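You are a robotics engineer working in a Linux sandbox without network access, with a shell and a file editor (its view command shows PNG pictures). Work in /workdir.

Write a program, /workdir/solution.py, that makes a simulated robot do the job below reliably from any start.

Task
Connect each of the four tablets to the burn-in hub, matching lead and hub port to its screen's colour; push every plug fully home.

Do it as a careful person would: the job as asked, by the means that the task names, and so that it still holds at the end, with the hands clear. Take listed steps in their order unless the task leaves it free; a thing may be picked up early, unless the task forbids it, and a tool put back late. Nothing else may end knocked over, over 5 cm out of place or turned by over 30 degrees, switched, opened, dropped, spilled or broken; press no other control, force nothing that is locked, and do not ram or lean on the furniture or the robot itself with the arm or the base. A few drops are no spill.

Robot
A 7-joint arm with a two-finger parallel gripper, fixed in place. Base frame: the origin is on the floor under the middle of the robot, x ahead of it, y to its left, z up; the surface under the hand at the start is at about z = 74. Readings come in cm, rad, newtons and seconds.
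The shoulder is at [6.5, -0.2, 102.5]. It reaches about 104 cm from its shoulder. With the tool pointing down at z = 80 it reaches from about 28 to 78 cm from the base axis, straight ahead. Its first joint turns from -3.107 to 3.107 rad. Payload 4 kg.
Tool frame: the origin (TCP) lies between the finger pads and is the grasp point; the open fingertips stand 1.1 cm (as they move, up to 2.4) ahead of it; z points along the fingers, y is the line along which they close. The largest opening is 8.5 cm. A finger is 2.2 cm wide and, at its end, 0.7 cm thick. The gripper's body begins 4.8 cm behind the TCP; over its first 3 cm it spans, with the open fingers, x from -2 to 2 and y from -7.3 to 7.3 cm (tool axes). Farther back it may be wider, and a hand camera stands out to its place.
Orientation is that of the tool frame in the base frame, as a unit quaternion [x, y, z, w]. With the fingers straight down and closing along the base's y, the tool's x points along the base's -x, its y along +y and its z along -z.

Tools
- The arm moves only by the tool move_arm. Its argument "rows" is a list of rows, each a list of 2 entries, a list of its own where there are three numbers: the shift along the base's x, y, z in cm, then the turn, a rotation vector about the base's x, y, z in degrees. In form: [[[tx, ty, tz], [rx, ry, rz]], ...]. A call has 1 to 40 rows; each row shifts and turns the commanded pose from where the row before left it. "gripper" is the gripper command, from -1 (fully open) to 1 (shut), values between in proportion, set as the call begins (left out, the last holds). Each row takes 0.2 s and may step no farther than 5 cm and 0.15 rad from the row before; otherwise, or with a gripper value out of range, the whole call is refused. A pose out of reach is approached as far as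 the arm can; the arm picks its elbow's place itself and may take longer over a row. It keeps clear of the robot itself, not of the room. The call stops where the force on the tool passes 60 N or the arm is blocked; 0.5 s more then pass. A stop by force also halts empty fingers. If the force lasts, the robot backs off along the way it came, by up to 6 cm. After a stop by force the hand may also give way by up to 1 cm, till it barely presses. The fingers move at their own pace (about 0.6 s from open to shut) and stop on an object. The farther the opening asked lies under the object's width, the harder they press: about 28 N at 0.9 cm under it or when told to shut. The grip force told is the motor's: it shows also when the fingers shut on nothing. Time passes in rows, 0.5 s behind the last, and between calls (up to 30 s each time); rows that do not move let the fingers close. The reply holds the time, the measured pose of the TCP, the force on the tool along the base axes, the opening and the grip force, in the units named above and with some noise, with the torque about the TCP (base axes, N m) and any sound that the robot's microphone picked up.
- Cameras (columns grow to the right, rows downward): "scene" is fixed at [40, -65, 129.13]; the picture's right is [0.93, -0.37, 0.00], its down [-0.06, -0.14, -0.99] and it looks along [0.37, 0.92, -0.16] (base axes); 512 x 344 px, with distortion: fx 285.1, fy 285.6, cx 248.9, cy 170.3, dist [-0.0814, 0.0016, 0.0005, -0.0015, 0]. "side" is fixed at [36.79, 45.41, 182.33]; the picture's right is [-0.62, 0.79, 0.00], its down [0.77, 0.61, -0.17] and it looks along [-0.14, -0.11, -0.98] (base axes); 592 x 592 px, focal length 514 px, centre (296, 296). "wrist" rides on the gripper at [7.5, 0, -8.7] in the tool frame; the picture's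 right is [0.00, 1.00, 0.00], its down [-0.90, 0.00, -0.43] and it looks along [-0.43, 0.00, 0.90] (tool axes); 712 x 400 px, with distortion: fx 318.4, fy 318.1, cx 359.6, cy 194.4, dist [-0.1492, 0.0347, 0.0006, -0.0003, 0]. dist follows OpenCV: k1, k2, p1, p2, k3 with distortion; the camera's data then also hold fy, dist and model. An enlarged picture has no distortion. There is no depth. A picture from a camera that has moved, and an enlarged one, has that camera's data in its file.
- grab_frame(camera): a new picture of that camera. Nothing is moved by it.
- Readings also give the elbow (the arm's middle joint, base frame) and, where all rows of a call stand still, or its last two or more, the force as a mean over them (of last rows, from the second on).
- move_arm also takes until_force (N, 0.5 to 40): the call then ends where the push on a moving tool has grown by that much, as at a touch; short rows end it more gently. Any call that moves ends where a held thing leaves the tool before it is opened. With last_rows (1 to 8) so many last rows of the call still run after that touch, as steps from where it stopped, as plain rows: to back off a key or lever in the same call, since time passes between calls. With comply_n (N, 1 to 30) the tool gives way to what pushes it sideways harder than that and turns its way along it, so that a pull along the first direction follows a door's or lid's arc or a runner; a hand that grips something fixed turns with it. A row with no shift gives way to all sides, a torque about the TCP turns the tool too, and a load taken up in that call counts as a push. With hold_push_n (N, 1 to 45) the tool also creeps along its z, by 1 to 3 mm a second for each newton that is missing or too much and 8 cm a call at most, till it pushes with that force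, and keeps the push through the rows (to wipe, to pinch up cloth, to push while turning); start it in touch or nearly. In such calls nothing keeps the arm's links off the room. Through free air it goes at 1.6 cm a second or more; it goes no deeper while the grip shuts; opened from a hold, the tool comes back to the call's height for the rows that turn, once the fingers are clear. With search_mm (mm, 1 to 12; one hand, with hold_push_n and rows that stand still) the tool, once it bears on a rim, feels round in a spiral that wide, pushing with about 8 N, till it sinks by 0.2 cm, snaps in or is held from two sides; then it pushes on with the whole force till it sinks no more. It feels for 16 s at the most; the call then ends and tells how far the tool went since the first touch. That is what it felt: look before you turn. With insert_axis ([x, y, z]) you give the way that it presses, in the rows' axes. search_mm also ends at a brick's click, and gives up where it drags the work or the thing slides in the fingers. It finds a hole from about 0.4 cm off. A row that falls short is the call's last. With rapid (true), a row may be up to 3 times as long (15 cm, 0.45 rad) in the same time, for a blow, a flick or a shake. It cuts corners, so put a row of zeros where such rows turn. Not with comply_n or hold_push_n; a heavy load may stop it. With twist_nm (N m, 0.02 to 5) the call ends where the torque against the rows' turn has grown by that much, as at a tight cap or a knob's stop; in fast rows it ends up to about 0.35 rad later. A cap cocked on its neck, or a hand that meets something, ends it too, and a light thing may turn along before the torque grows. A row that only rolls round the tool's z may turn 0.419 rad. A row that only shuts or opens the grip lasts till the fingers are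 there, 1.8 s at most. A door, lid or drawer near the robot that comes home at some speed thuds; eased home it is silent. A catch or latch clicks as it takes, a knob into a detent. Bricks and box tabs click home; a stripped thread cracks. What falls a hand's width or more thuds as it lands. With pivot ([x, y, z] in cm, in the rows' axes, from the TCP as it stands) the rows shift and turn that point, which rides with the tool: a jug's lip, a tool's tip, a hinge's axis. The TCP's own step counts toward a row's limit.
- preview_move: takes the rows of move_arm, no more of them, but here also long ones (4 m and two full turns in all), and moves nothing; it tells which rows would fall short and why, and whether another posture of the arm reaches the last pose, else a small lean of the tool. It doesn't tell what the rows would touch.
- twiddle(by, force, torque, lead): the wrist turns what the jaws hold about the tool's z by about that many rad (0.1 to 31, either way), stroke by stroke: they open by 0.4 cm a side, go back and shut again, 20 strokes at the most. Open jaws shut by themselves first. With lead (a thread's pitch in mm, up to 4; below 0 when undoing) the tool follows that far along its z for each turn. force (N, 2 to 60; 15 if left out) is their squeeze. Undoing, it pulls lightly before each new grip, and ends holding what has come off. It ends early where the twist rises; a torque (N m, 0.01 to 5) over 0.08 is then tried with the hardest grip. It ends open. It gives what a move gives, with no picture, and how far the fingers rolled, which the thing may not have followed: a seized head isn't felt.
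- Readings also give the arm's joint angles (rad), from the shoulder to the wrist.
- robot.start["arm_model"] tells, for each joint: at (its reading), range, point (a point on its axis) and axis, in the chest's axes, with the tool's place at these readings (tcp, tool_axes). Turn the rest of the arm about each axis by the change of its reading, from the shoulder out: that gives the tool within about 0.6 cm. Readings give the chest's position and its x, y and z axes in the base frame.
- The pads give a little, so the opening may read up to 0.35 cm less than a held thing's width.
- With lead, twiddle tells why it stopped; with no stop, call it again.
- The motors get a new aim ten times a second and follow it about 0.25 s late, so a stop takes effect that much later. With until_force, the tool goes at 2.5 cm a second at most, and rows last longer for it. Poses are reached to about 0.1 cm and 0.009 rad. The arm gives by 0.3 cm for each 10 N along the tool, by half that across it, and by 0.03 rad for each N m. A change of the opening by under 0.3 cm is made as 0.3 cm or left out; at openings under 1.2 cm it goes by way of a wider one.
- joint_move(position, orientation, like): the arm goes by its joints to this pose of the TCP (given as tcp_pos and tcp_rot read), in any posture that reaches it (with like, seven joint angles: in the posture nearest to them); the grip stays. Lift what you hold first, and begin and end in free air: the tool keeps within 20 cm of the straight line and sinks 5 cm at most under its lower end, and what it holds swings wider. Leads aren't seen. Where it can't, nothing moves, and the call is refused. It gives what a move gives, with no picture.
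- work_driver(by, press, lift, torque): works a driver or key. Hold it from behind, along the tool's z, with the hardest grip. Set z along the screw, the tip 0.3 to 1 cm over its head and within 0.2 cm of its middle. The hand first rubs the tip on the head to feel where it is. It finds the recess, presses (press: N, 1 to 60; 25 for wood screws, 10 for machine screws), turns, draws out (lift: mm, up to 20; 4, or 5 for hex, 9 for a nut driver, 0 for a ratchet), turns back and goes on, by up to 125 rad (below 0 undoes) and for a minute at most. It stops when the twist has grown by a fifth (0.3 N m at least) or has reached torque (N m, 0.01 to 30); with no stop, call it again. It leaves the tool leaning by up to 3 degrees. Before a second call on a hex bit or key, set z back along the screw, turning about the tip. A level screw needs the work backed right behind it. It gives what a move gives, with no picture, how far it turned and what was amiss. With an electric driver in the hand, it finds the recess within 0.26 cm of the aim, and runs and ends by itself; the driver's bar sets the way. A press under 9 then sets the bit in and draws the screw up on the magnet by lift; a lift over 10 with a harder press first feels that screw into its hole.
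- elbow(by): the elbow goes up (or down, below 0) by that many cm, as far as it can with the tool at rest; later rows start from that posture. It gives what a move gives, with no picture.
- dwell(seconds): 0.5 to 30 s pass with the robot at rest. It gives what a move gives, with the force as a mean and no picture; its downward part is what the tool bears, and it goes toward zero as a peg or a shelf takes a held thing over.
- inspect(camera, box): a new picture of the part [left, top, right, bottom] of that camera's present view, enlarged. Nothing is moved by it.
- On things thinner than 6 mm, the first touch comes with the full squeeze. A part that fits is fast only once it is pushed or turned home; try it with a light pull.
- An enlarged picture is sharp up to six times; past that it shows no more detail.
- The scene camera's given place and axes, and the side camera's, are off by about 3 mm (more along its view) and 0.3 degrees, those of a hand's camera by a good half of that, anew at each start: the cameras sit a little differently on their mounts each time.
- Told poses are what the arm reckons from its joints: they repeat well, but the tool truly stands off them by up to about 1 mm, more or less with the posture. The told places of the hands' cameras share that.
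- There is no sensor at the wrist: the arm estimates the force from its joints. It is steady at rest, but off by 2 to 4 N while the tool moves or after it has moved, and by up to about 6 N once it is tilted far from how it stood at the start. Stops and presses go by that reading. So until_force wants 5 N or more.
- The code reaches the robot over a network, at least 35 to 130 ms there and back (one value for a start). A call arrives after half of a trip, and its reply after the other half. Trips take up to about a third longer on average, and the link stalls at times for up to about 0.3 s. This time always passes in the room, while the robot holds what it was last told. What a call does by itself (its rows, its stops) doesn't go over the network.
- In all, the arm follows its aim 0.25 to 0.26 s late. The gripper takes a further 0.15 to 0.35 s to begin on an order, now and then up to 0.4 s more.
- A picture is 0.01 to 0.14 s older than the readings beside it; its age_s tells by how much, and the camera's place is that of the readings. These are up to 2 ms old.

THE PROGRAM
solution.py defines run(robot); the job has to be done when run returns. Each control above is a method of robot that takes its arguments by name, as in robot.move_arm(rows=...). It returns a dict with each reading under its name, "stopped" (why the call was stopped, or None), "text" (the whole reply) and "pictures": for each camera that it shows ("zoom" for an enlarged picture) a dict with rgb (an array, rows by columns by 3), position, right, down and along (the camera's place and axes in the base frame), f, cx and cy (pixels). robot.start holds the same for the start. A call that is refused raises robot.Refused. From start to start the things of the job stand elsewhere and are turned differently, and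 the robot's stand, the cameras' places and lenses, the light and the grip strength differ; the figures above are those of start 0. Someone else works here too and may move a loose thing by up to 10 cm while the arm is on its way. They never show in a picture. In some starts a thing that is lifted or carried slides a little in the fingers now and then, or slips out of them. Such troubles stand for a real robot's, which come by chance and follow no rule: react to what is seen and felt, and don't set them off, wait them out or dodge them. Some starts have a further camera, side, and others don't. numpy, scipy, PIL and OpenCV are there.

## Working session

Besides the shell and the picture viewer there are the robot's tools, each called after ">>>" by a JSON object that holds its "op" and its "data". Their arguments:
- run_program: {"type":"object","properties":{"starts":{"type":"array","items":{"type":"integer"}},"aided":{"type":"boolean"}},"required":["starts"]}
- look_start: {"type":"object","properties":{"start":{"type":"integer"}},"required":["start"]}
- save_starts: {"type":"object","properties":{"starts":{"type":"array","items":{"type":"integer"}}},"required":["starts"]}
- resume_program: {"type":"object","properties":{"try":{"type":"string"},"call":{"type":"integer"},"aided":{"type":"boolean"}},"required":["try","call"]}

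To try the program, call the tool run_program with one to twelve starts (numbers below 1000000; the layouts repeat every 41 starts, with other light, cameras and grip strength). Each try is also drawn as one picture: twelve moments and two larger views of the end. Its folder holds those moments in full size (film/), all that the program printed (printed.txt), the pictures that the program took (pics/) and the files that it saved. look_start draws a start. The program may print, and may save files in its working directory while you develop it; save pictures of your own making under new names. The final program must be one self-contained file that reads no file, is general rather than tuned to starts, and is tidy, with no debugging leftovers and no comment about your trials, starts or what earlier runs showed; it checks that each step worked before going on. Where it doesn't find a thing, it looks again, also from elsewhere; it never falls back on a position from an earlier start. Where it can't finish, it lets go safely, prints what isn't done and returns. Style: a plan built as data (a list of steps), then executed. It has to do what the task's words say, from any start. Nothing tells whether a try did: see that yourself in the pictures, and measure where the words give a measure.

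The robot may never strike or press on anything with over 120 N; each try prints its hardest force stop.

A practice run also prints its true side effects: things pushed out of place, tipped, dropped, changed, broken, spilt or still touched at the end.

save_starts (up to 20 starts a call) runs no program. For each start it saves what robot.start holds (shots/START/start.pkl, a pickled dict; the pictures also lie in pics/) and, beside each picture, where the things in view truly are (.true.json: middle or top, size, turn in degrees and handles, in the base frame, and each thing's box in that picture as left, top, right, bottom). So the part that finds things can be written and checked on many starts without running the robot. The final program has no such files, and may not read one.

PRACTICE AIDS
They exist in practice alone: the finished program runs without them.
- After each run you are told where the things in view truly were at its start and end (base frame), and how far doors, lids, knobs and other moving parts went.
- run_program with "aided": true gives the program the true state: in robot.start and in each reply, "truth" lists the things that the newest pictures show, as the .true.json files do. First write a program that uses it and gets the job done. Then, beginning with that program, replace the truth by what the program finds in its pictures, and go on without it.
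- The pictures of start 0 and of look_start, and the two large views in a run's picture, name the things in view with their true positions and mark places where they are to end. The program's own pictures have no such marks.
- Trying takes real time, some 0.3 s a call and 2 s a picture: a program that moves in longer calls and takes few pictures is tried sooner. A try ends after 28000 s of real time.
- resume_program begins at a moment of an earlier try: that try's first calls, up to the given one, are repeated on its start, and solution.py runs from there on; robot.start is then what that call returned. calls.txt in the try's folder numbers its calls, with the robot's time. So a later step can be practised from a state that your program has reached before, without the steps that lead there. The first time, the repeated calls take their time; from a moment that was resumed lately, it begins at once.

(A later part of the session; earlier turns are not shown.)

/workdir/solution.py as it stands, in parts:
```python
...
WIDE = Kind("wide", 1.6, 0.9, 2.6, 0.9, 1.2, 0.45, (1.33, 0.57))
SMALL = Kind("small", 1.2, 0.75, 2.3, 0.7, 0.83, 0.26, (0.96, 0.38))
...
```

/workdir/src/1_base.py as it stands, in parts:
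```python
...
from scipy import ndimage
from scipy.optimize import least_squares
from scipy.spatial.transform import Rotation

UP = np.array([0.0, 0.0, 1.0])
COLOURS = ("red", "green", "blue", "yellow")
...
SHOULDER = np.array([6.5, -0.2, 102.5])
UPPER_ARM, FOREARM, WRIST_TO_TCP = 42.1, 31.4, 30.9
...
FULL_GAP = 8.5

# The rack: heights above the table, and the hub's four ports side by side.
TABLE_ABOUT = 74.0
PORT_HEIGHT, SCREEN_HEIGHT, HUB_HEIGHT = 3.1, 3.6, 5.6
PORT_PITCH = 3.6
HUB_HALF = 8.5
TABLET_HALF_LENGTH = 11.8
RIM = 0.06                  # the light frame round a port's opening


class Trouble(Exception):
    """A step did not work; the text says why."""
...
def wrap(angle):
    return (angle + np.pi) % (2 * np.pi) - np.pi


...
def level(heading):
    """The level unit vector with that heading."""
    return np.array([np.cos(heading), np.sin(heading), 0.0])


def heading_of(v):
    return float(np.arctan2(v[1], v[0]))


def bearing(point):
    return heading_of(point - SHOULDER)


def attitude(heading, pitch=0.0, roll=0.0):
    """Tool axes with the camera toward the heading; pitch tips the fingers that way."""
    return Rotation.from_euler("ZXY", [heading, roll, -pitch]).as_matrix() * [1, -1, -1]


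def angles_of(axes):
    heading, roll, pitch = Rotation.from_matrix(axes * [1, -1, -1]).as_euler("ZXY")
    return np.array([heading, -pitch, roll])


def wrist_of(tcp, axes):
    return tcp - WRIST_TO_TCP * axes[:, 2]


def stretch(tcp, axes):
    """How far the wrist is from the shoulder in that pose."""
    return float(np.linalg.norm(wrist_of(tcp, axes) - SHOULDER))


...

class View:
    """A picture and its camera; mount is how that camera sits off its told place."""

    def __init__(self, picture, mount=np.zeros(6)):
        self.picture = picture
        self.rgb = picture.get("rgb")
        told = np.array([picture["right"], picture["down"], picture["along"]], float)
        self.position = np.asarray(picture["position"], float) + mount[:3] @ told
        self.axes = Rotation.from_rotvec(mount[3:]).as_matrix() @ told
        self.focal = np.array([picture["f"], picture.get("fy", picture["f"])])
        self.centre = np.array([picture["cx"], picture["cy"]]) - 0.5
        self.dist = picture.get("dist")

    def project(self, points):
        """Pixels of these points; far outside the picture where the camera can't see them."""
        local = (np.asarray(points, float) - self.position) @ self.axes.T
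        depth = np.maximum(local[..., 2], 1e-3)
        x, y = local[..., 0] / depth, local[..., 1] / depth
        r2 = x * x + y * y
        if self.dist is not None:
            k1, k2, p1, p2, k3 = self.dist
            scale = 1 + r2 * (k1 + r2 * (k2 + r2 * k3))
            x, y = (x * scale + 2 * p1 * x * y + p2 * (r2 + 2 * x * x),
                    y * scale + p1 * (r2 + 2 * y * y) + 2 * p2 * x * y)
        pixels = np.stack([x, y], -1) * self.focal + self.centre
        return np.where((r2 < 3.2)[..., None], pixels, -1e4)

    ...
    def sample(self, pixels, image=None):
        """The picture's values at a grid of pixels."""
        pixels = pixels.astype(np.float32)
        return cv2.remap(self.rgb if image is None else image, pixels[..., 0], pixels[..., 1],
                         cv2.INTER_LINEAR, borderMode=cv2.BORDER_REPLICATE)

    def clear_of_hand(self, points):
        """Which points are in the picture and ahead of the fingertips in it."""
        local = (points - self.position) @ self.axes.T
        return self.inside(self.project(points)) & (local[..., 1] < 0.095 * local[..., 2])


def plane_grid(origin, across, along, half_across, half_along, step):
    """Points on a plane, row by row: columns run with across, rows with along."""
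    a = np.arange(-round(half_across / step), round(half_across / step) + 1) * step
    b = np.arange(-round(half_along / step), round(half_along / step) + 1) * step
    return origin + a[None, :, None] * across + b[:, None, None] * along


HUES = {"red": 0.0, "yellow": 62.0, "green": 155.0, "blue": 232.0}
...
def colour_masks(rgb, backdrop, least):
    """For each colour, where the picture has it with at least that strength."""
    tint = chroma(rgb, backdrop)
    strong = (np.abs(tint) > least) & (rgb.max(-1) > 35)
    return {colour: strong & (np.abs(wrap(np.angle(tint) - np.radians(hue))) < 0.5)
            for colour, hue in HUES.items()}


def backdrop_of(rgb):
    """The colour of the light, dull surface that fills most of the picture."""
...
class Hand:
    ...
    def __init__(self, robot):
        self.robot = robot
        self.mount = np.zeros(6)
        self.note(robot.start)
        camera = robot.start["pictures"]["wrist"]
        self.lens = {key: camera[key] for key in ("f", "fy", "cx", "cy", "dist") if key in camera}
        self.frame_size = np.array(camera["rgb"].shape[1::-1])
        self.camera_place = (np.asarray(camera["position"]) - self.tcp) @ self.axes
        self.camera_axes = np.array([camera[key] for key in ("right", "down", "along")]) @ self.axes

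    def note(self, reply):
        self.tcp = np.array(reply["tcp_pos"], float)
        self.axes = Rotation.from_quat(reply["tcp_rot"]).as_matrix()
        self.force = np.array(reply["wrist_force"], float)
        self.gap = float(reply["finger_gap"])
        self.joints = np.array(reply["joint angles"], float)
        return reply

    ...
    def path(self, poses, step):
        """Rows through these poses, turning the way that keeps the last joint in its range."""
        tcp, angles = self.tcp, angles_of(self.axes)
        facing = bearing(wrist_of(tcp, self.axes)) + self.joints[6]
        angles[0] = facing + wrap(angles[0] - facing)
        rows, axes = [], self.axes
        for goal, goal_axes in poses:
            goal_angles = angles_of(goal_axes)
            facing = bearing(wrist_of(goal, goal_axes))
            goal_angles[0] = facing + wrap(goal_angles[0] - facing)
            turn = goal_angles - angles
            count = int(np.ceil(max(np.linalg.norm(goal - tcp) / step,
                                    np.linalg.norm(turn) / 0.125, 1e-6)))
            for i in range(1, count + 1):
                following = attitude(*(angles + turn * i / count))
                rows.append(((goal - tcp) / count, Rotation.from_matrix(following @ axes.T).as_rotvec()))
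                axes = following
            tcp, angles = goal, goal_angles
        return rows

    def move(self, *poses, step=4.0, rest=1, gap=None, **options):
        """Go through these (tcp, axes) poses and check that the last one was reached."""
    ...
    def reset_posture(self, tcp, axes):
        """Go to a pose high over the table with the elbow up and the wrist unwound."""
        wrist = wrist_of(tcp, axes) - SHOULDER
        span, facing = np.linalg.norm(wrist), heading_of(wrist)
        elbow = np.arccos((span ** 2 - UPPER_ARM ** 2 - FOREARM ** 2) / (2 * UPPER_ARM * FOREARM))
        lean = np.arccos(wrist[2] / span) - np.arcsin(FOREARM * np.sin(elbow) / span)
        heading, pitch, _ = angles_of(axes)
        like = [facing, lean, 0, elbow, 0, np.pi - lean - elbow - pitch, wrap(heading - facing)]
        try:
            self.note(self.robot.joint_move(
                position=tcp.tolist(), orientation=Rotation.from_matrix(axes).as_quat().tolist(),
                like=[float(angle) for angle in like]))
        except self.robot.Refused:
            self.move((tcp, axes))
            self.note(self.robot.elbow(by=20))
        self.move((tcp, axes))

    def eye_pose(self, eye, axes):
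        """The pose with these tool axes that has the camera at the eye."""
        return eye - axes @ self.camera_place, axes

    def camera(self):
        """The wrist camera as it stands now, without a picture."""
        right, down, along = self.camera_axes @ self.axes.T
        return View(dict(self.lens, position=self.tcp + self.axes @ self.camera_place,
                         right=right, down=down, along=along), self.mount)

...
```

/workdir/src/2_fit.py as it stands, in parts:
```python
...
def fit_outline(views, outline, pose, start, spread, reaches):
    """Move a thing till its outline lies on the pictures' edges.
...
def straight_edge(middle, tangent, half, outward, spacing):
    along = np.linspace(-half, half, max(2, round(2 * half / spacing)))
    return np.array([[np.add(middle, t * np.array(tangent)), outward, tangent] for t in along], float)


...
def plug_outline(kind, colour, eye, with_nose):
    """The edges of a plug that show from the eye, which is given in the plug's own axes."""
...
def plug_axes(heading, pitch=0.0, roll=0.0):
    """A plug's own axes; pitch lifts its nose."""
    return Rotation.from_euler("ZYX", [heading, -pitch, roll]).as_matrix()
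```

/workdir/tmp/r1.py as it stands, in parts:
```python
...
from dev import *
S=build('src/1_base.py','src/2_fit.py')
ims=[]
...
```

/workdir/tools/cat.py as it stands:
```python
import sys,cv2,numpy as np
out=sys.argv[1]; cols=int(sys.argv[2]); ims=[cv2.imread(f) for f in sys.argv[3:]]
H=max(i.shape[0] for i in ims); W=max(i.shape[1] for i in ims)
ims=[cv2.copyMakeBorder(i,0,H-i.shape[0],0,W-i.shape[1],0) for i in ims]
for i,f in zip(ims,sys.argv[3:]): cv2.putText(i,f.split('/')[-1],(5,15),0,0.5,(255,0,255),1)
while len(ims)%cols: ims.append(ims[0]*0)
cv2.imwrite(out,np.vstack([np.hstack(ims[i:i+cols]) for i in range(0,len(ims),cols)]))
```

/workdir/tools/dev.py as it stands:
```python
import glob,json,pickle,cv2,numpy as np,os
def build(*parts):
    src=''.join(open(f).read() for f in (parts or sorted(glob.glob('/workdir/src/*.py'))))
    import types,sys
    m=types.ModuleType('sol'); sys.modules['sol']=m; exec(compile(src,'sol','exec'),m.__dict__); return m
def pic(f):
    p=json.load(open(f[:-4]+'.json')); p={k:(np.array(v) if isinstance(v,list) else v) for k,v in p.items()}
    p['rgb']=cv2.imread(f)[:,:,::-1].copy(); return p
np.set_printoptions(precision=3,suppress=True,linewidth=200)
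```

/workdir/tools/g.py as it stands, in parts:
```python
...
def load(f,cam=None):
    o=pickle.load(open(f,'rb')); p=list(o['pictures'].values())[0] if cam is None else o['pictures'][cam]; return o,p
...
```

View /workdir/tmp/a.png

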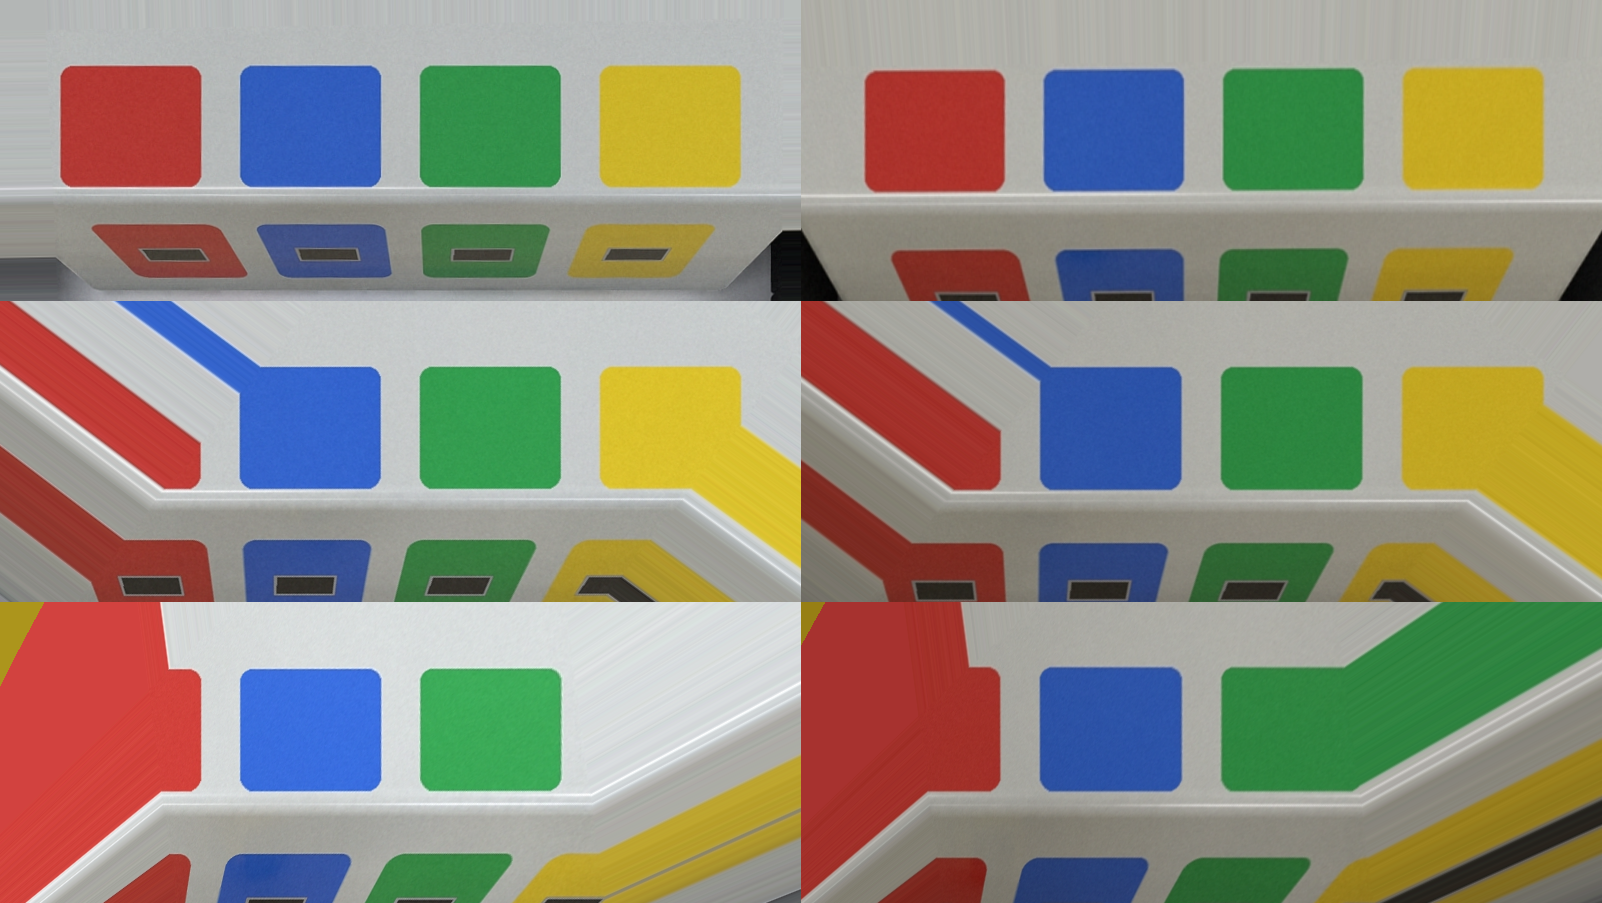

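```bash
cd /workdir && python - <<'E'
s=open('src/1_base.py').read()
s=s.replace('''# The rack: heights above the table, and the hub's four ports side by side.
TABLE_ABOUT = 74.0
PORT_HEIGHT, SCREEN_HEIGHT, HUB_HEIGHT = 3.1, 3.6, 5.6
PORT_PITCH = 3.6
HUB_HALF = 8.5
TABLET_HALF_LENGTH = 11.8
RIM = 0.06                  # the light frame round a port's opening
''','''# The rack. Heights are over the table; "back" is behind the front that the ports are in.
TABLE_ABOUT = 74.0
PORT_HEIGHT, SCREEN_HEIGHT, HUB_HEIGHT = 3.1, 3.6, 5.6
PORT_PITCH = 3.6
RACK_HALF_WIDTH = 43.0
LABEL_BACK, LABEL_HALF = 1.47, (1.21, 1.405)
SCREEN_BACK, SCREEN_HALF = 11.8, (10.7, 6.4)
''')
s=s.replace('''def stretch(tcp, axes):
    """How far the wrist is from the shoulder in that pose."""
    return float(np.linalg.norm(wrist_of(tcp, axes) - SHOULDER))
''','''def posture(tcp, axes):
    """Roughly the joint angles for that pose with the elbow up, and the wrist's distance."""
    wrist = wrist_of(tcp, axes) - SHOULDER
    span, facing = np.linalg.norm(wrist), heading_of(wrist)
    elbow = np.arccos(np.clip((span ** 2 - UPPER_ARM ** 2 - FOREARM ** 2) / (2 * UPPER_ARM * FOREARM), -1, 1))
    lean = np.arccos(wrist[2] / span) - np.arcsin(FOREARM * np.sin(elbow) / span)
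    bend = np.pi - lean - elbow - np.arcsin(axes[:, 2] @ level(facing))
    return np.array([facing, lean, 0, elbow, 0, bend, wrap(angles_of(axes)[0] - facing)]), span


def comfortable(tcp, axes):
    """Whether the arm holds that pose with room to spare and its wrist well bent."""
    joints, span = posture(tcp, axes)
    twist = np.arctan2(abs(axes[:, 2] @ level(joints[0] + np.pi / 2)), joints[5])
    return 27.5 < span < 71 and joints[5] > 0.15 and abs(joints[6]) + twist < 2.9
''')
# view: simple offset
a=s.index('class View:'); b=s.index('    def project')
s=s[:a]+'''class View:
    """A picture and its camera; offset is how far that camera sits from its told place."""

    def __init__(self, picture, offset=0.0):
        self.rgb = picture.get("rgb")
        self.position = np.asarray(picture["position"], float) + offset
        self.axes = np.array([picture["right"], picture["down"], picture["along"]], float)
        self.focal = np.array([picture["f"], picture.get("fy", picture["f"])])
        self.centre = np.array([picture["cx"], picture["cy"]]) - 0.5
        self.dist = picture.get("dist")

'''+s[b:]
s=s.replace("self.mount = np.zeros(6)\n","self.mount = np.zeros(3)        # how far the camera sits from its told place, in tool axes\n")
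s=s.replace("facing = bearing(wrist_of(tcp, self.axes)) + self.joints[6]","facing = bearing(wrist_of(tcp, self.axes)) + self.joints[4] + self.joints[6]")
a=s.index('        wrist = wrist_of(tcp, axes) - SHOULDER\n        span, facing = np.linalg.norm(wrist), heading_of(wrist)\n        elbow = np.arccos((span'); b=s.index('        try:\n            self.note(self.robot.joint_move')
s=s[:a]+s[b:]
s=s.replace("like=[float(angle) for angle in like]))\n        except self.robot.Refused:\n","like=posture(tcp, axes)[0].tolist()))\n        except self.robot.Refused:\n            log('joint_move refused', sys.exc_info()[1], self.joints)  #DEV\n")
a=s.index('    def camera(self):')
s=s[:a]+'''    def view(self, picture):
        return View(picture, self.axes @ self.mount)

    def look(self):
        return self.view(self.robot.grab_frame(camera="wrist")["pictures"]["wrist"])

    def look_at(self, point, zoom):
        """An enlarged picture round that point."""
        right, down, along = self.camera_axes @ self.axes.T
        camera = self.view(dict(self.lens, position=self.tcp + self.axes @ self.camera_place,
                                right=right, down=down, along=along))
        half = self.frame_size / (2 * zoom)
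        middle = np.clip(camera.project(point), half, self.frame_size - half)
        box = [int(x) for x in np.concatenate([middle - half, middle + half])]
        return self.view(self.robot.inspect(camera="wrist", box=box)["pictures"]["zoom"])
'''
s=s.replace("from scipy.optimize import least_squares\n","")
s=s.replace('UP = np.array([0.0, 0.0, 1.0])','import sys  #DEV\nlog = keep = lambda *a, **k: None  #DEV\nUP = np.array([0.0, 0.0, 1.0])')
open('src/1_base.py','w').write(s)
E
cat > src/3_rack.py <<'E'


# ---------------------------------------------------------------- the rack

class Rack:
    """Where the rack stands: origin is the middle of the hub's front, at the ports' height.
    sockets tells, for a plug's colour and kind, how far to the left its port is."""

    def __init__(self, origin, heading):
        self.origin, self.heading, self.sockets = origin, heading, {}

    @property
    def inward(self):
        return level(self.heading)

    @property
    def left(self):
        return level(self.heading + np.pi / 2)

    @property
    def table(self):
        return self.origin[2] - PORT_HEIGHT

    def point(self, out, left, height):
        """The point that far in front of the rack, to the left, and over the table."""
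        return self.origin - out * self.inward + left * self.left + (height - PORT_HEIGHT) * UP

    def out(self, points):
        return (self.origin - points) @ self.inward

    def aside(self, points):
        return (points - self.origin) @ self.left

    def port(self, colour, kind):
        return self.point(0, self.sockets[colour, kind], PORT_HEIGHT)


def find_screens(view):
    """The screens in a picture from above: colour -> (middle, whether it shows whole)."""
    step = 0.3
    below = np.append(view.position[:2], TABLE_ABOUT + SCREEN_HEIGHT)
    grid = plane_grid(below, level(0), level(np.pi / 2), 90, 90, step)
    pixels = view.project(grid)
    seen = view.inside(pixels)
    well_seen = ndimage.binary_erosion(view.clear_of_hand(grid), iterations=2)
    screens = {}
    for colour, mask in colour_masks(view.sample(pixels), backdrop_of(view.rgb), 0.3).items():
        mask = cv2.morphologyEx((mask & seen).astype(np.uint8), cv2.MORPH_OPEN, np.ones((5, 5)))
        for contour in sorted(cv2.findContours(mask, cv2.RETR_EXTERNAL, cv2.CHAIN_APPROX_NONE)[0],
                              key=cv2.contourArea):
            (column, row), sides, _ = cv2.minAreaRect(contour)
            short, long = sorted(step * np.array(sides))
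            if cv2.contourArea(contour) * step ** 2 > 70 and 7 < short < 16 and long < 26:
                whole = well_seen[contour[:, 0, 1], contour[:, 0, 0]].all()
                screens[colour] = (grid[round(row), round(column)],
                                   bool(whole and short > 11.5 and long > 19.5))
    return screens


def rack_by_screens(screens):
    """The rack as the middles of its screens place it; the hub is in the middle of the row."""
    middles = np.array(list(screens.values()))
    middle = middles.mean(0)
    inward = np.append(np.linalg.svd((middles - middle)[:, :2])[2][1], 0)
    inward *= np.sign(inward @ (middle - SHOULDER))
    rack = Rack(middle - SCREEN_BACK * inward + (PORT_HEIGHT - SCREEN_HEIGHT) * UP, heading_of(inward))
    for colour, screen in screens.items():
        rack.sockets[colour, SMALL] = rack.aside(screen)
    return rack


def find_rack(hand):
    """Look round from above until all four screens have shown."""
    def pose(facing, radius):
        eye = np.append((SHOULDER + radius * level(facing))[:2], TABLE_ABOUT + 48)
        return hand.eye_pose(eye, attitude(facing, 0.45))

    facing = bearing(hand.tcp)
    hand.reset_posture(*pose(facing, 52))
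    glimpsed, screens = {}, {}
    for turn, radius in [(0, 52), (0, 58), (0.3, 60), (-0.3, 60), (0.6, 52), (-0.6, 52),
                         (0, 48), (1.1, 52), (-1.1, 52), (0, 66)]:
        try:
            hand.move(pose(facing + turn, radius), gap=FULL_GAP)
        except Trouble:
            continue
        for colour, (middle, whole) in find_screens(hand.look()).items():
            glimpsed[colour] = middle
            if whole:
                screens[colour] = middle
        log('screens', turn, radius, list(glimpsed), list(screens), hand.joints)  #DEV
        if len(screens) == len(COLOURS):
            break
        if glimpsed:
            facing = bearing(np.mean(list(glimpsed.values()), axis=0))
    if len(glimpsed) < len(COLOURS):
        raise Trouble("the four screens were not all found")
    return rack_by_screens({**glimpsed, **screens})


def find_labels(view, rack):
    """The coloured labels on top of the hub, one over each port: colour -> middle."""
    step, area = 0.1, 4 * LABEL_HALF[0] * LABEL_HALF[1]
    grid = plane_grid(rack.point(-LABEL_BACK, 0, HUB_HEIGHT), rack.left, rack.inward, 10, 5, step)
    seen = view.clear_of_hand(grid)
    labels = {}
    for colour, mask in colour_masks(view.sample(view.project(grid)), backdrop_of(view.rgb), 0.2).items():
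        _, _, stats, middles = cv2.connectedComponentsWithStats((mask & seen).astype(np.uint8))
        for (_, _, width, depth, count), (column, row) in zip(stats[1:], middles[1:]):
            if count * step ** 2 > 0.7 * area and width * step < 3.3 and depth * step < 2.9:
                labels[colour] = grid[round(row), round(column)]
    return labels


def marks_outline(rack, colour, kind):
    """The edges of the coloured marks over a port, in that port's axes: the hub's four labels
    for a wide plug, the tablet's screen for a small one."""
    if kind is WIDE:
        marks = [(other, [LABEL_BACK, rack.sockets[other, WIDE] - rack.sockets[colour, WIDE],
                          HUB_HEIGHT - PORT_HEIGHT], LABEL_HALF) for other in COLOURS]
    else:
        marks = [(colour, [SCREEN_BACK, 0, SCREEN_HEIGHT - PORT_HEIGHT], SCREEN_HALF)]
    edges, hues = [], []
    for mark, middle, half in marks:
        for i, sign in ((0, -1), (0, 1), (1, -1), (1, 1)):
            outward = sign * np.eye(3)[i]
            edges.append(straight_edge(middle + half[i] * outward, np.eye(3)[1 - i], half[1 - i] - 0.35,
                                       outward, 0.2))
            hues += [HUES[mark]] * len(edges[-1])
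    edges = np.concatenate(edges)
    return edges[:, 0], edges[:, 1], edges[:, 2], np.array(hues)


def measure_port(view, rack, colour, kind):
    """A port's place and the way into it, from the marks over it."""
    edges = marks_outline(rack, colour, kind)
    x, covariance, share = fit_outline(
        [view], lambda *_: edges, lambda x: (x[:3], plug_axes(x[3])),
        np.append(rack.port(colour, kind), rack.heading), [0.6, 0.6, 0.3, 0.03], [1.2, 0.5, 0.2, 0.12, 0.1])
    doubt = np.sqrt(np.trace(covariance[:3, :3]))
    log('  port', colour, kind.name, (x[:3] - rack.port(colour, kind)) @ plug_axes(rack.heading), round(np.degrees(x[3] - rack.heading), 2), round(share, 2), round(doubt, 3))  #DEV
    if share < 0.3 or doubt > 0.1:
        raise Trouble(f"the marks over the {colour} port could not be measured")
    return x[:3], x[3]


def read_hub(hand, rack):
    """Read the colours of the hub's ports off its labels, and place the rack by them."""
    labels = {}
    for out, left, height in [(2, 0, 15), (4, 3, 19), (0, -3, 19), (6, -5, 13), (3, 6, 13), (2, 0, 25)]:
        try:
            hand.move(reaching(rack.point(out, left, height), rack.heading), rest=2)
        except Trouble:
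            continue
        labels.update(find_labels(hand.look(), rack))
        if len(labels) == len(COLOURS):
            break
    else:
        raise Trouble("the hub's four labels were not all found")
    row = sorted(COLOURS, key=lambda colour: rack.aside(labels[colour]))
    for i, colour in enumerate(row):
        rack.sockets[colour, WIDE] = (i - 1.5) * PORT_PITCH
    middle = np.mean(list(labels.values()), axis=0)
    rack.origin = middle - LABEL_BACK * rack.inward + (PORT_HEIGHT - HUB_HEIGHT) * UP


def calibrate_camera(hand, rack):
    """Measure the hub with the hand spun three ways; the differences tell where the camera sits."""
    colour, terms, places = COLOURS[0], [], []
    tcp, axes = reaching(rack.point(2, 0, 15), rack.heading)
    for spin in (1.5, 0, -1.5):
        try:
            hand.move((tcp, axes @ Rotation.from_rotvec([0, 0, spin]).as_matrix()), rest=2)
            places.append(measure_port(hand.look(), rack, colour, WIDE)[0])
            terms.append(np.hstack([np.eye(3), -hand.axes[:, :2]]))
        except Trouble:
            continue
    if len(places) < 2:
        raise Trouble("the hub could not be measured")
    x = np.linalg.lstsq(np.vstack(terms), np.concatenate(places), rcond=None)[0]
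    log('camera', x[3:], np.vstack(terms) @ x - np.concatenate(places))  #DEV
    rack.origin = rack.origin + x[:3] - rack.port(colour, WIDE)
    hand.mount[:2] += x[3:]


def reaching(tcp, heading, least=0.0):
    """The pose at that place and heading with the least pitch that the arm holds well."""
    for pitch in least + np.array([0, 0.1, 0.2, 0.3, 0.4, 0.5, 0.6, -0.1, -0.2, -0.3]):
        if comfortable(tcp, attitude(heading, pitch)):
            return tcp, attitude(heading, pitch)
    raise Trouble("a place is out of reach")
E
cat > src/4_table.py <<'E'


# ---------------------------------------------------------------- what lies on the table

class Chart:
    """Pictures laid flat on a level patch: where each lead's colour shows on it."""

    def __init__(self, views, middle, heading, half_across, half_along, step):
        self.middle, self.step = middle, step
        self.directions = np.array([level(heading + np.pi / 2), level(heading)])
        self.grid = plane_grid(middle, *self.directions, half_across, half_along, step)
        self.seen = np.zeros(self.grid.shape[:2], bool)
        self.masks = {colour: self.seen.copy() for colour in COLOURS}
        for view in views:
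            pixels = view.project(self.grid)
            inside = view.inside(pixels)
            for colour, mask in colour_masks(view.sample(pixels), backdrop_of(view.rgb), 0.3).items():
                self.masks[colour] |= mask & inside
            self.seen |= view.clear_of_hand(self.grid)
        self.clutter = np.any(list(self.masks.values()), axis=0)

    def cells(self, points):
        """The column and row of these points."""
        return (points - self.middle) @ self.directions.T / self.step + np.array(self.seen.shape[::-1]) // 2

    def read(self, image, points):
        column, row = np.moveaxis(self.cells(points), -1, 0)
        return ndimage.map_coordinates(image.astype(float), [np.atleast_1d(row), np.atleast_1d(column)], order=1)

    def room(self, taken):
        """Each cell's distance from the nearest taken one."""
        return cv2.distanceTransform((~taken).astype(np.uint8), cv2.DIST_L2, 5) * self.step

    def shadow(self, eye, points):
        """The cells that the hull of these points hides from the eye."""
        flat = eye + (points - eye) * ((self.middle[2] - eye[2]) / (points[:, 2] - eye[2]))[:, None]
        image = np.zeros(self.seen.shape, np.uint8)
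        cv2.fillConvexPoly(image, cv2.convexHull(np.round(16 * self.cells(flat)).astype(np.int32)), 1, shift=4)
        return image > 0


def box_corners(start, end, width, height):
    """The corners of a box that runs from start to end along x."""
    return np.array([[x, y * width / 2, z * height / 2] for x in (start, end) for y in (-1, 1) for z in (-1, 1)])


@dataclass
class Plug:
    """A plug as it was seen: place is the middle of its body's front."""
    colour: str
    kind: Kind
    place: np.ndarray
    axes: np.ndarray
    quality: float = 0.0

    def point(self, along):
        return self.place + along * self.axes[:, 0]

    @property
    def middle(self):
        return self.point(-self.kind.length / 2)

    @property
    def heading(self):
        return heading_of(self.axes[:, 0])

    @property
    def on_edge(self):
        return abs(self.axes[2, 1]) > 0.75

    def parts(self):
        """The corners of its body, its boot and its nose."""
        kind = self.kind
        return [self.place + corners @ self.axes.T for corners in (
            box_corners(-kind.length, 0, kind.width - 0.1, kind.height - 0.1),
            box_corners(-kind.length - BOOT, -kind.length, 0.5, 0.4),
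            box_corners(0.1, kind.nose, kind.nose_width, kind.nose_height))]


def plug_seeds(chart, rack, colour):
    """Where that colour lies thicker than a cord, the thickest first."""
    mask = chart.masks[colour] & (rack.out(chart.grid) > 0.3)
    thickness = cv2.GaussianBlur(mask.astype(np.float32), (0, 0), 0.6 / chart.step)
    peaks = (thickness > 0.36) & (thickness == ndimage.maximum_filter(thickness, round(2.4 / chart.step)))
    return list(chart.grid[peaks][np.argsort(-thickness[peaks])])


def match_plug(view, rack, colour, kinds, near, reach):
    """The plug of that colour that lies within reach of that point, or None."""
    middle = np.append(near[:2], rack.table + 0.45)
    chart = Chart([view], middle, 0, reach + 3, reach + 3, 0.06)
    mine = chart.masks[colour]
    evidence = np.where(mine, 1, np.where(chart.clutter, 0.2, -1)).astype(np.float32)
    border = round(reach / chart.step)
    found = []
    for kind, roll in [(kind, roll) for kind in kinds for roll in (0, np.pi / 2)]:
        centre = np.append(middle[:2], rack.table + (kind.width if roll else kind.height - 0.06) / 2)
        best = (-np.inf,)
        for heading in np.arange(48) * np.pi / 24:
            guess = Plug(colour, kind, centre + kind.length / 2 * level(heading), plug_axes(heading, 0, roll))
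            body, boot, nose = (chart.shadow(view.position, part)[border:-border, border:-border]
                                for part in guess.parts())
            shape, nose = body | boot, nose & ~body
            score = cv2.matchTemplate(evidence, shape.astype(np.float32), cv2.TM_CCORR)
            score -= 2 * cv2.matchTemplate(mine.astype(np.float32), nose.astype(np.float32), cv2.TM_CCORR)
            _, top, _, cell = cv2.minMaxLoc(score)
            if top > best[0]:
                best = top, top / shape.sum(), guess, (np.array(cell) - border) @ chart.directions * chart.step
        top, filled, guess, shift = best
        if filled > 0.55:
            guess.place = guess.place + shift
            found.append((top, refine_plug([view], guess, roll, [0.3, 0.3, 0.15, 0.15, 0.06, 0.12],
                                           [0.3, 0.15, 0.1, 0.07, 0.06])))
    log('  match', colour, [(p.kind.name, bool(p.on_edge), round(top * chart.step ** 2, 2), round(p.quality, 2)) for top, p in found])  #DEV
    if not found:
        return None
    most = max(top for top, _ in found)
    plug = max(found, key=lambda entry: entry[0] / most + entry[1].quality)[1]
    return plug if plug.quality > 0.35 else None


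def refine_plug(views, guess, roll, spread, reaches):
    """The plug whose outline fits the pictures; spread is in the guess's level axes."""
    frame = plug_axes(guess.heading)

    def pose(x):
        return guess.place + frame @ x[:3], plug_axes(*x[3:])

    def outline(view, x, fine):
        place, axes = pose(x)
        return plug_outline(guess.kind, guess.colour, (view.position - place) @ axes, fine and not roll)

    start = [0, 0, 0, guess.heading, np.arcsin(guess.axes[2, 0]), roll]
    x, _, share = fit_outline(views, outline, pose, start, spread, reaches)
    return Plug(guess.colour, guess.kind, *pose(x), share)
E
cat > tmp/t1.py <<'E'
import sys,time; sys.path.insert(0,'tools')
from dev import *
S=build(); S.log=print
for run in ['009_start13','009_start35']:
    o,h,m=pickle.load(open(f'runs/{run}/cal.pkl','rb')); rack=S.Rack(o,h)
    fs=sorted(glob.glob(f'runs/{run}/pics/*_zoom.png')); k=[i for i,f in enumerate(sorted(glob.glob(f'runs/{run}/pics/*.png'))) if 'wrist' in f]
    last=sorted(glob.glob(f'runs/{run}/pics/*_wrist.png'))[-1]
    tiles=[S.View(pic(f)) for f in fs if f>last][:6]
    t=time.time(); ch=S.Chart(tiles,rack.point(22,0,0.4),h,56,24,0.12); print('chart',time.time()-t)
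    im=np.where(ch.seen[...,None],200,120)*np.ones(3,np.uint8)
    for c,col in zip(S.COLOURS,[(0,0,255),(0,160,0),(255,0,0),(0,220,220)]): im[ch.masks[c]]=col
    im=im.astype(np.uint8)
    for c in S.COLOURS:
        for s in S.plug_seeds(ch,rack,c):
            cv2.circle(im,tuple(int(x) for x in ch.cells(s)),14,(255,0,255),1)
            v=max(tiles,key=lambda v:-np.abs(v.project(s)-v.centre).max())
            t=time.time(); p=S.match_plug(v,rack,c,(S.WIDE,S.SMALL),s,1.2)
            print(c,s,p and (p.kind.name,p.middle,round(np.degrees(p.heading)),p.quality),time.time()-t)
    cv2.imwrite(f'tmp/{run}.png',im[::-1,::-1])
    for f in sorted(glob.glob(f'runs/{run}/plug_*.pkl')):
        p,t=pickle.load(open(f,'rb')); k,c,_=t['name'].split()
        q=S.match_plug(S.View(p),rack,c,(S.WIDE,S.SMALL),np.array(t['centre'])+[.3,.3,0],1.5)
        print(f[-18:],q and (q.kind.name==k,q.point((q.kind.nose-q.kind.length)/2)-t['centre'],round(np.degrees(q.heading)-t['yaw']-90,1)))
E
python tmp/t1.py && python tools/cat.py tmp/a.png 1 tmp/009_start13.png tmp/009_start35.png
```

```text
chart 0.8660569190979004
  match red []
red [47.507 17.511 74.339] None 0.5195722579956055
  match red [('wide', True, 3.36, 0.77), ('small', False, 3.6, 0.81), ('small', True, 3.43, 0.45)]
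red [54.579 31.435 74.339] ('small', array([54.756, 31.394, 74.355]), -23, 0.8148148148148148) 0.6344337463378906
  match green []
green [40.303 24.586 74.339] None 0.50990891456604
  match green []
green [44.974 38.749 74.339] None 0.5079975128173828
  match blue [('wide', False, 5.65, 1.0), ('wide', True, 5.26, 1.0), ('small', False, 4.57, 0.43), ('small', True, 4.1, 0.39)]
blue [ 52.806 -13.326  74.339] ('wide', array([ 52.922, -13.232,  74.449]), -2, 1.0) 0.6429624557495117
  match blue [('small', False, 4.54, 0.72), ('small', True, 4.59, 0.71)]
blue [ 52.096 -28.806  74.339] ('small', array([ 52.263, -28.811,  74.343]), -2, 0.7246376811594203) 0.5793108940124512
  match yellow []
yellow [55.669 14.876 74.339] None 0.5074059963226318
  match yellow [('wide', True, 3.5, 0.38), ('small', False, 3.69, 0.28), ('small', True, 3.01, 0.57)]
yellow [50.278  0.233 74.339] ('small', array([50.345,  0.11 , 74.553]), -21, 0.5714285714285714) 0.6351404190063477
  match red [('wide', True, 2.97, 0.64), ('small', False, 3.11, 1.0), ('small', True, 2.75, 0.98)]
ug_sr_-1.0_0.3.pkl (True, array([ 0.149, -0.084, -0.149]), np.float64(-0.1))
  match red [('small', False, 2.37, 1.0), ('small', True, 1.6, 0.23)]
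/plug_sr_0_0.3.pkl (True, array([ 0.168,  0.013, -0.159]), np.float64(0.0))
  match red [('small', False, 2.52, 1.0), ('small', True, 1.84, 0.25)]
13/plug_sr_0_0.pkl (True, array([ 0.129,  0.026, -0.213]), np.float64(0.1))
  match red [('wide', True, 2.92, 0.67), ('small', False, 3.14, 1.0), ('small', True, 2.64, 1.0)]
lug_sr_1.0_0.3.pkl (True, array([ 0.08 ,  0.098, -0.133]), np.float64(0.2))
  match yellow [('wide', True, 3.16, 0.65), ('small', False, 3.38, 1.0), ('small', True, 2.78, 0.98)]
ug_sy_-1.0_0.3.pkl (True, array([ 0.163, -0.046, -0.085]), np.float64(0.3))
  match yellow [('small', False, 2.44, 1.0), ('small', True, 1.59, 0.23)]
/plug_sy_0_0.3.pkl (True, array([ 0.189,  0.046, -0.075]), np.float64(0.3))
  match yellow [('small', False, 2.63, 1.0), ('small', True, 1.8, 0.27)]
13/plug_sy_0_0.pkl (True, array([ 0.184,  0.05 , -0.09 ]), np.float64(0.3))
  match yellow [('wide', True, 3.03, 0.65), ('small', False, 3.33, 1.0), ('small', True, 2.69, 0.98)]
lug_sy_1.0_0.3.pkl (True, array([ 0.119,  0.124, -0.108]), np.float64(0.3))
  match blue [('wide', False, 4.56, 1.0), ('wide', True, 3.76, 0.57), ('small', False, 3.84, 0.47), ('small', True, 3.03, 0.43)]
ug_wb_-1.0_0.3.pkl (True, array([ 0.132, -0.09 , -0.041]), np.float64(0.1))
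  match blue [('wide', False, 3.3, 0.83), ('wide', True, 2.11, 0.27), ('small', False, 2.62, 0.42), ('small', True, 1.88, 0.25)]
/plug_wb_0_0.3.pkl (True, array([ 0.134,  0.002, -0.037]), np.float64(-0.0))
  match blue [('wide', False, 3.4, 0.92), ('small', False, 3.04, 0.21), ('small', True, 2.29, 0.24)]
13/plug_wb_0_0.pkl (True, array([-1.073,  0.085, -0.071]), np.float64(180.0))
  match blue [('wide', False, 4.57, 1.0), ('wide', True, 3.65, 0.51), ('small', False, 3.66, 0.47), ('small', True, 2.85, 0.41)]
lug_wb_1.0_0.3.pkl (True, array([ 0.024,  0.08 , -0.037]), np.float64(-0.1))
  match yellow [('wide', False, 4.68, 1.0), ('wide', True, 3.74, 0.57), ('small', False, 3.78, 0.5), ('small', True, 2.98, 0.48)]
ug_wy_-1.0_0.3.pkl (True, array([ 0.173, -0.156,  0.005]), np.float64(0.5))
  match yellow [('wide', False, 3.4, 1.0), ('wide', True, 2.31, 0.24), ('small', False, 2.68, 0.54), ('small', True, 1.92, 0.24)]
/plug_wy_0_0.3.pkl (True, array([ 0.218, -0.062,  0.045]), np.float64(0.3))
  match yellow [('wide', False, 3.46, 1.0), ('small', False, 2.96, 0.24), ('small', True, 2.3, 0.27)]
13/plug_wy_0_0.pkl (True, array([ 0.182, -0.03 , -0.042]), np.float64(0.3))
  match yellow [('wide', False, 4.64, 0.99), ('wide', True, 3.51, 0.95), ('small', False, 3.62, 0.5), ('small', True, 2.81, 0.41)]
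lug_wy_1.0_0.3.pkl (True, array([ 0.074,  0.029, -0.047]), np.float64(0.3))
chart 0.8633313179016113
  match red []
red [27.485 45.915 74.432] None 0.48987293243408203
  match red []
red [20.722 59.8   74.432] None 0.5164008140563965
  match green []
green [11.614 66.83  74.432] None 0.5023562908172607
  match green []
green [-3.11  72.039 74.432] None 0.4868483543395996
  match blue [('wide', False, 5.65, 1.0), ('wide', True, 4.85, 0.66), ('small', False, 4.27, 0.56), ('small', True, 3.77, 0.57)]
blue [44.263 32.289 74.432] ('wide', array([44.335, 32.384, 74.505]), 44, 1.0) 0.6534628868103027
  match blue [('small', False, 4.55, 0.84), ('small', True, 4.53, 0.64)]
blue [55.206 21.171 74.432] ('small', array([55.217, 21.278, 74.45 ]), 43, 0.8405797101449275) 0.5581598281860352
  match blue []
blue [47.085 13.683 74.432] None 0.5137674808502197
  match blue []
blue [51.189 17.554 74.432] None 0.5079832077026367
  match blue []
blue [35.524 11.06  74.432] None 0.5039966106414795
  match yellow []
yellow [31.112 53.862 74.432] None 0.4864671230316162
  match yellow [('wide', True, 3.56, 0.38), ('small', False, 3.68, 1.0), ('small', True, 3.14, 0.54)]
yellow [42.998 44.009 74.432] ('small', array([43.155, 44.076, 74.342]), 49, 1.0) 0.6676242351531982
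  match red [('wide', True, 3.12, 0.65), ('small', False, 3.34, 1.0), ('small', True, 2.75, 0.98)]
ug_sr_-1.0_0.3.pkl (True, array([-0.112,  0.161,  0.024]), np.float64(-0.2))
  match red [('small', False, 2.57, 1.0), ('small', True, 1.69, 0.27)]
/plug_sr_0_0.3.pkl (True, array([-0.228,  0.01 ,  0.005]), np.float64(-0.2))
  match red [('small', False, 2.75, 1.0), ('small', True, 1.82, 0.28)]
35/plug_sr_0_0.pkl (True, array([-0.277, -0.016, -0.003]), np.float64(-0.1))
  match red [('wide', True, 3.1, 0.65), ('small', False, 3.38, 1.0), ('small', True, 2.73, 0.98)]
lug_sr_1.0_0.3.pkl (True, array([-0.195, -0.216, -0.021]), np.float64(-0.1))
  match yellow [('wide', True, 2.97, 0.65), ('small', False, 3.2, 1.0), ('small', True, 2.74, 0.98)]
ug_sy_-1.0_0.3.pkl (True, array([-0.165,  0.088,  0.05 ]), np.float64(0.2))
  match yellow [('small', False, 2.35, 1.0), ('small', True, 1.59, 0.22)]
/plug_sy_0_0.3.pkl (True, array([-0.201, -0.117,  0.062]), np.float64(0.0))
  match yellow [('small', False, 2.63, 1.0), ('small', True, 1.84, 0.26)]
35/plug_sy_0_0.pkl (True, array([-0.285, -0.074,  0.022]), np.float64(0.2))
  match yellow [('wide', True, 3.03, 0.64), ('small', False, 3.2, 1.0), ('small', True, 2.71, 0.98)]
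lug_sy_1.0_0.3.pkl (True, array([-0.155, -0.269, -0.008]), np.float64(0.1))
  match blue [('wide', False, 4.86, 1.0), ('wide', True, 3.66, 0.94), ('small', False, 3.64, 0.48), ('small', True, 2.92, 0.42)]
ug_wb_-1.0_0.3.pkl (True, array([-0.174,  0.039,  0.105]), np.float64(0.0))
  match blue [('wide', False, 3.33, 0.91), ('wide', True, 2.05, 0.28), ('small', False, 2.67, 0.44), ('small', True, 1.83, 0.23)]
/plug_wb_0_0.3.pkl (True, array([-0.237, -0.121,  0.075]), np.float64(-0.1))
  match blue [('wide', False, 3.47, 1.0), ('small', False, 2.96, 0.22), ('small', True, 2.31, 0.16)]
35/plug_wb_0_0.pkl (True, array([-0.289, -0.103,  0.113]), np.float64(-0.1))
  match blue [('wide', False, 4.77, 1.0), ('wide', True, 3.64, 0.94), ('small', False, 3.64, 0.51), ('small', True, 2.92, 0.47)]
lug_wb_1.0_0.3.pkl (True, array([-0.226, -0.294,  0.058]), np.float64(-0.1))
  match yellow [('wide', False, 4.83, 1.0), ('wide', True, 3.66, 0.94), ('small', False, 3.66, 0.48), ('small', True, 2.91, 0.32)]
ug_wy_-1.0_0.3.pkl (True, array([-0.164,  0.068,  0.154]), np.float64(0.4))
  match yellow [('wide', False, 3.25, 1.0), ('wide', True, 2.02, 0.25), ('small', False, 2.65, 0.44), ('small', True, 1.83, 0.26)]
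/plug_wy_0_0.3.pkl (True, array([-0.226, -0.119,  0.193]), np.float64(0.1))
  match yellow [('wide', False, 3.41, 1.0), ('small', False, 2.94, 0.24), ('small', True, 2.29, 0.16)]
35/plug_wy_0_0.pkl (True, array([-0.242, -0.095,  0.176]), np.float64(0.2))
  match yellow [('wide', False, 4.81, 1.0), ('wide', True, 3.7, 0.94), ('small', False, 3.65, 0.53), ('small', True, 2.91, 0.46)]
lug_wy_1.0_0.3.pkl (True, array([-0.174, -0.299,  0.094]), np.float64(0.1))
```

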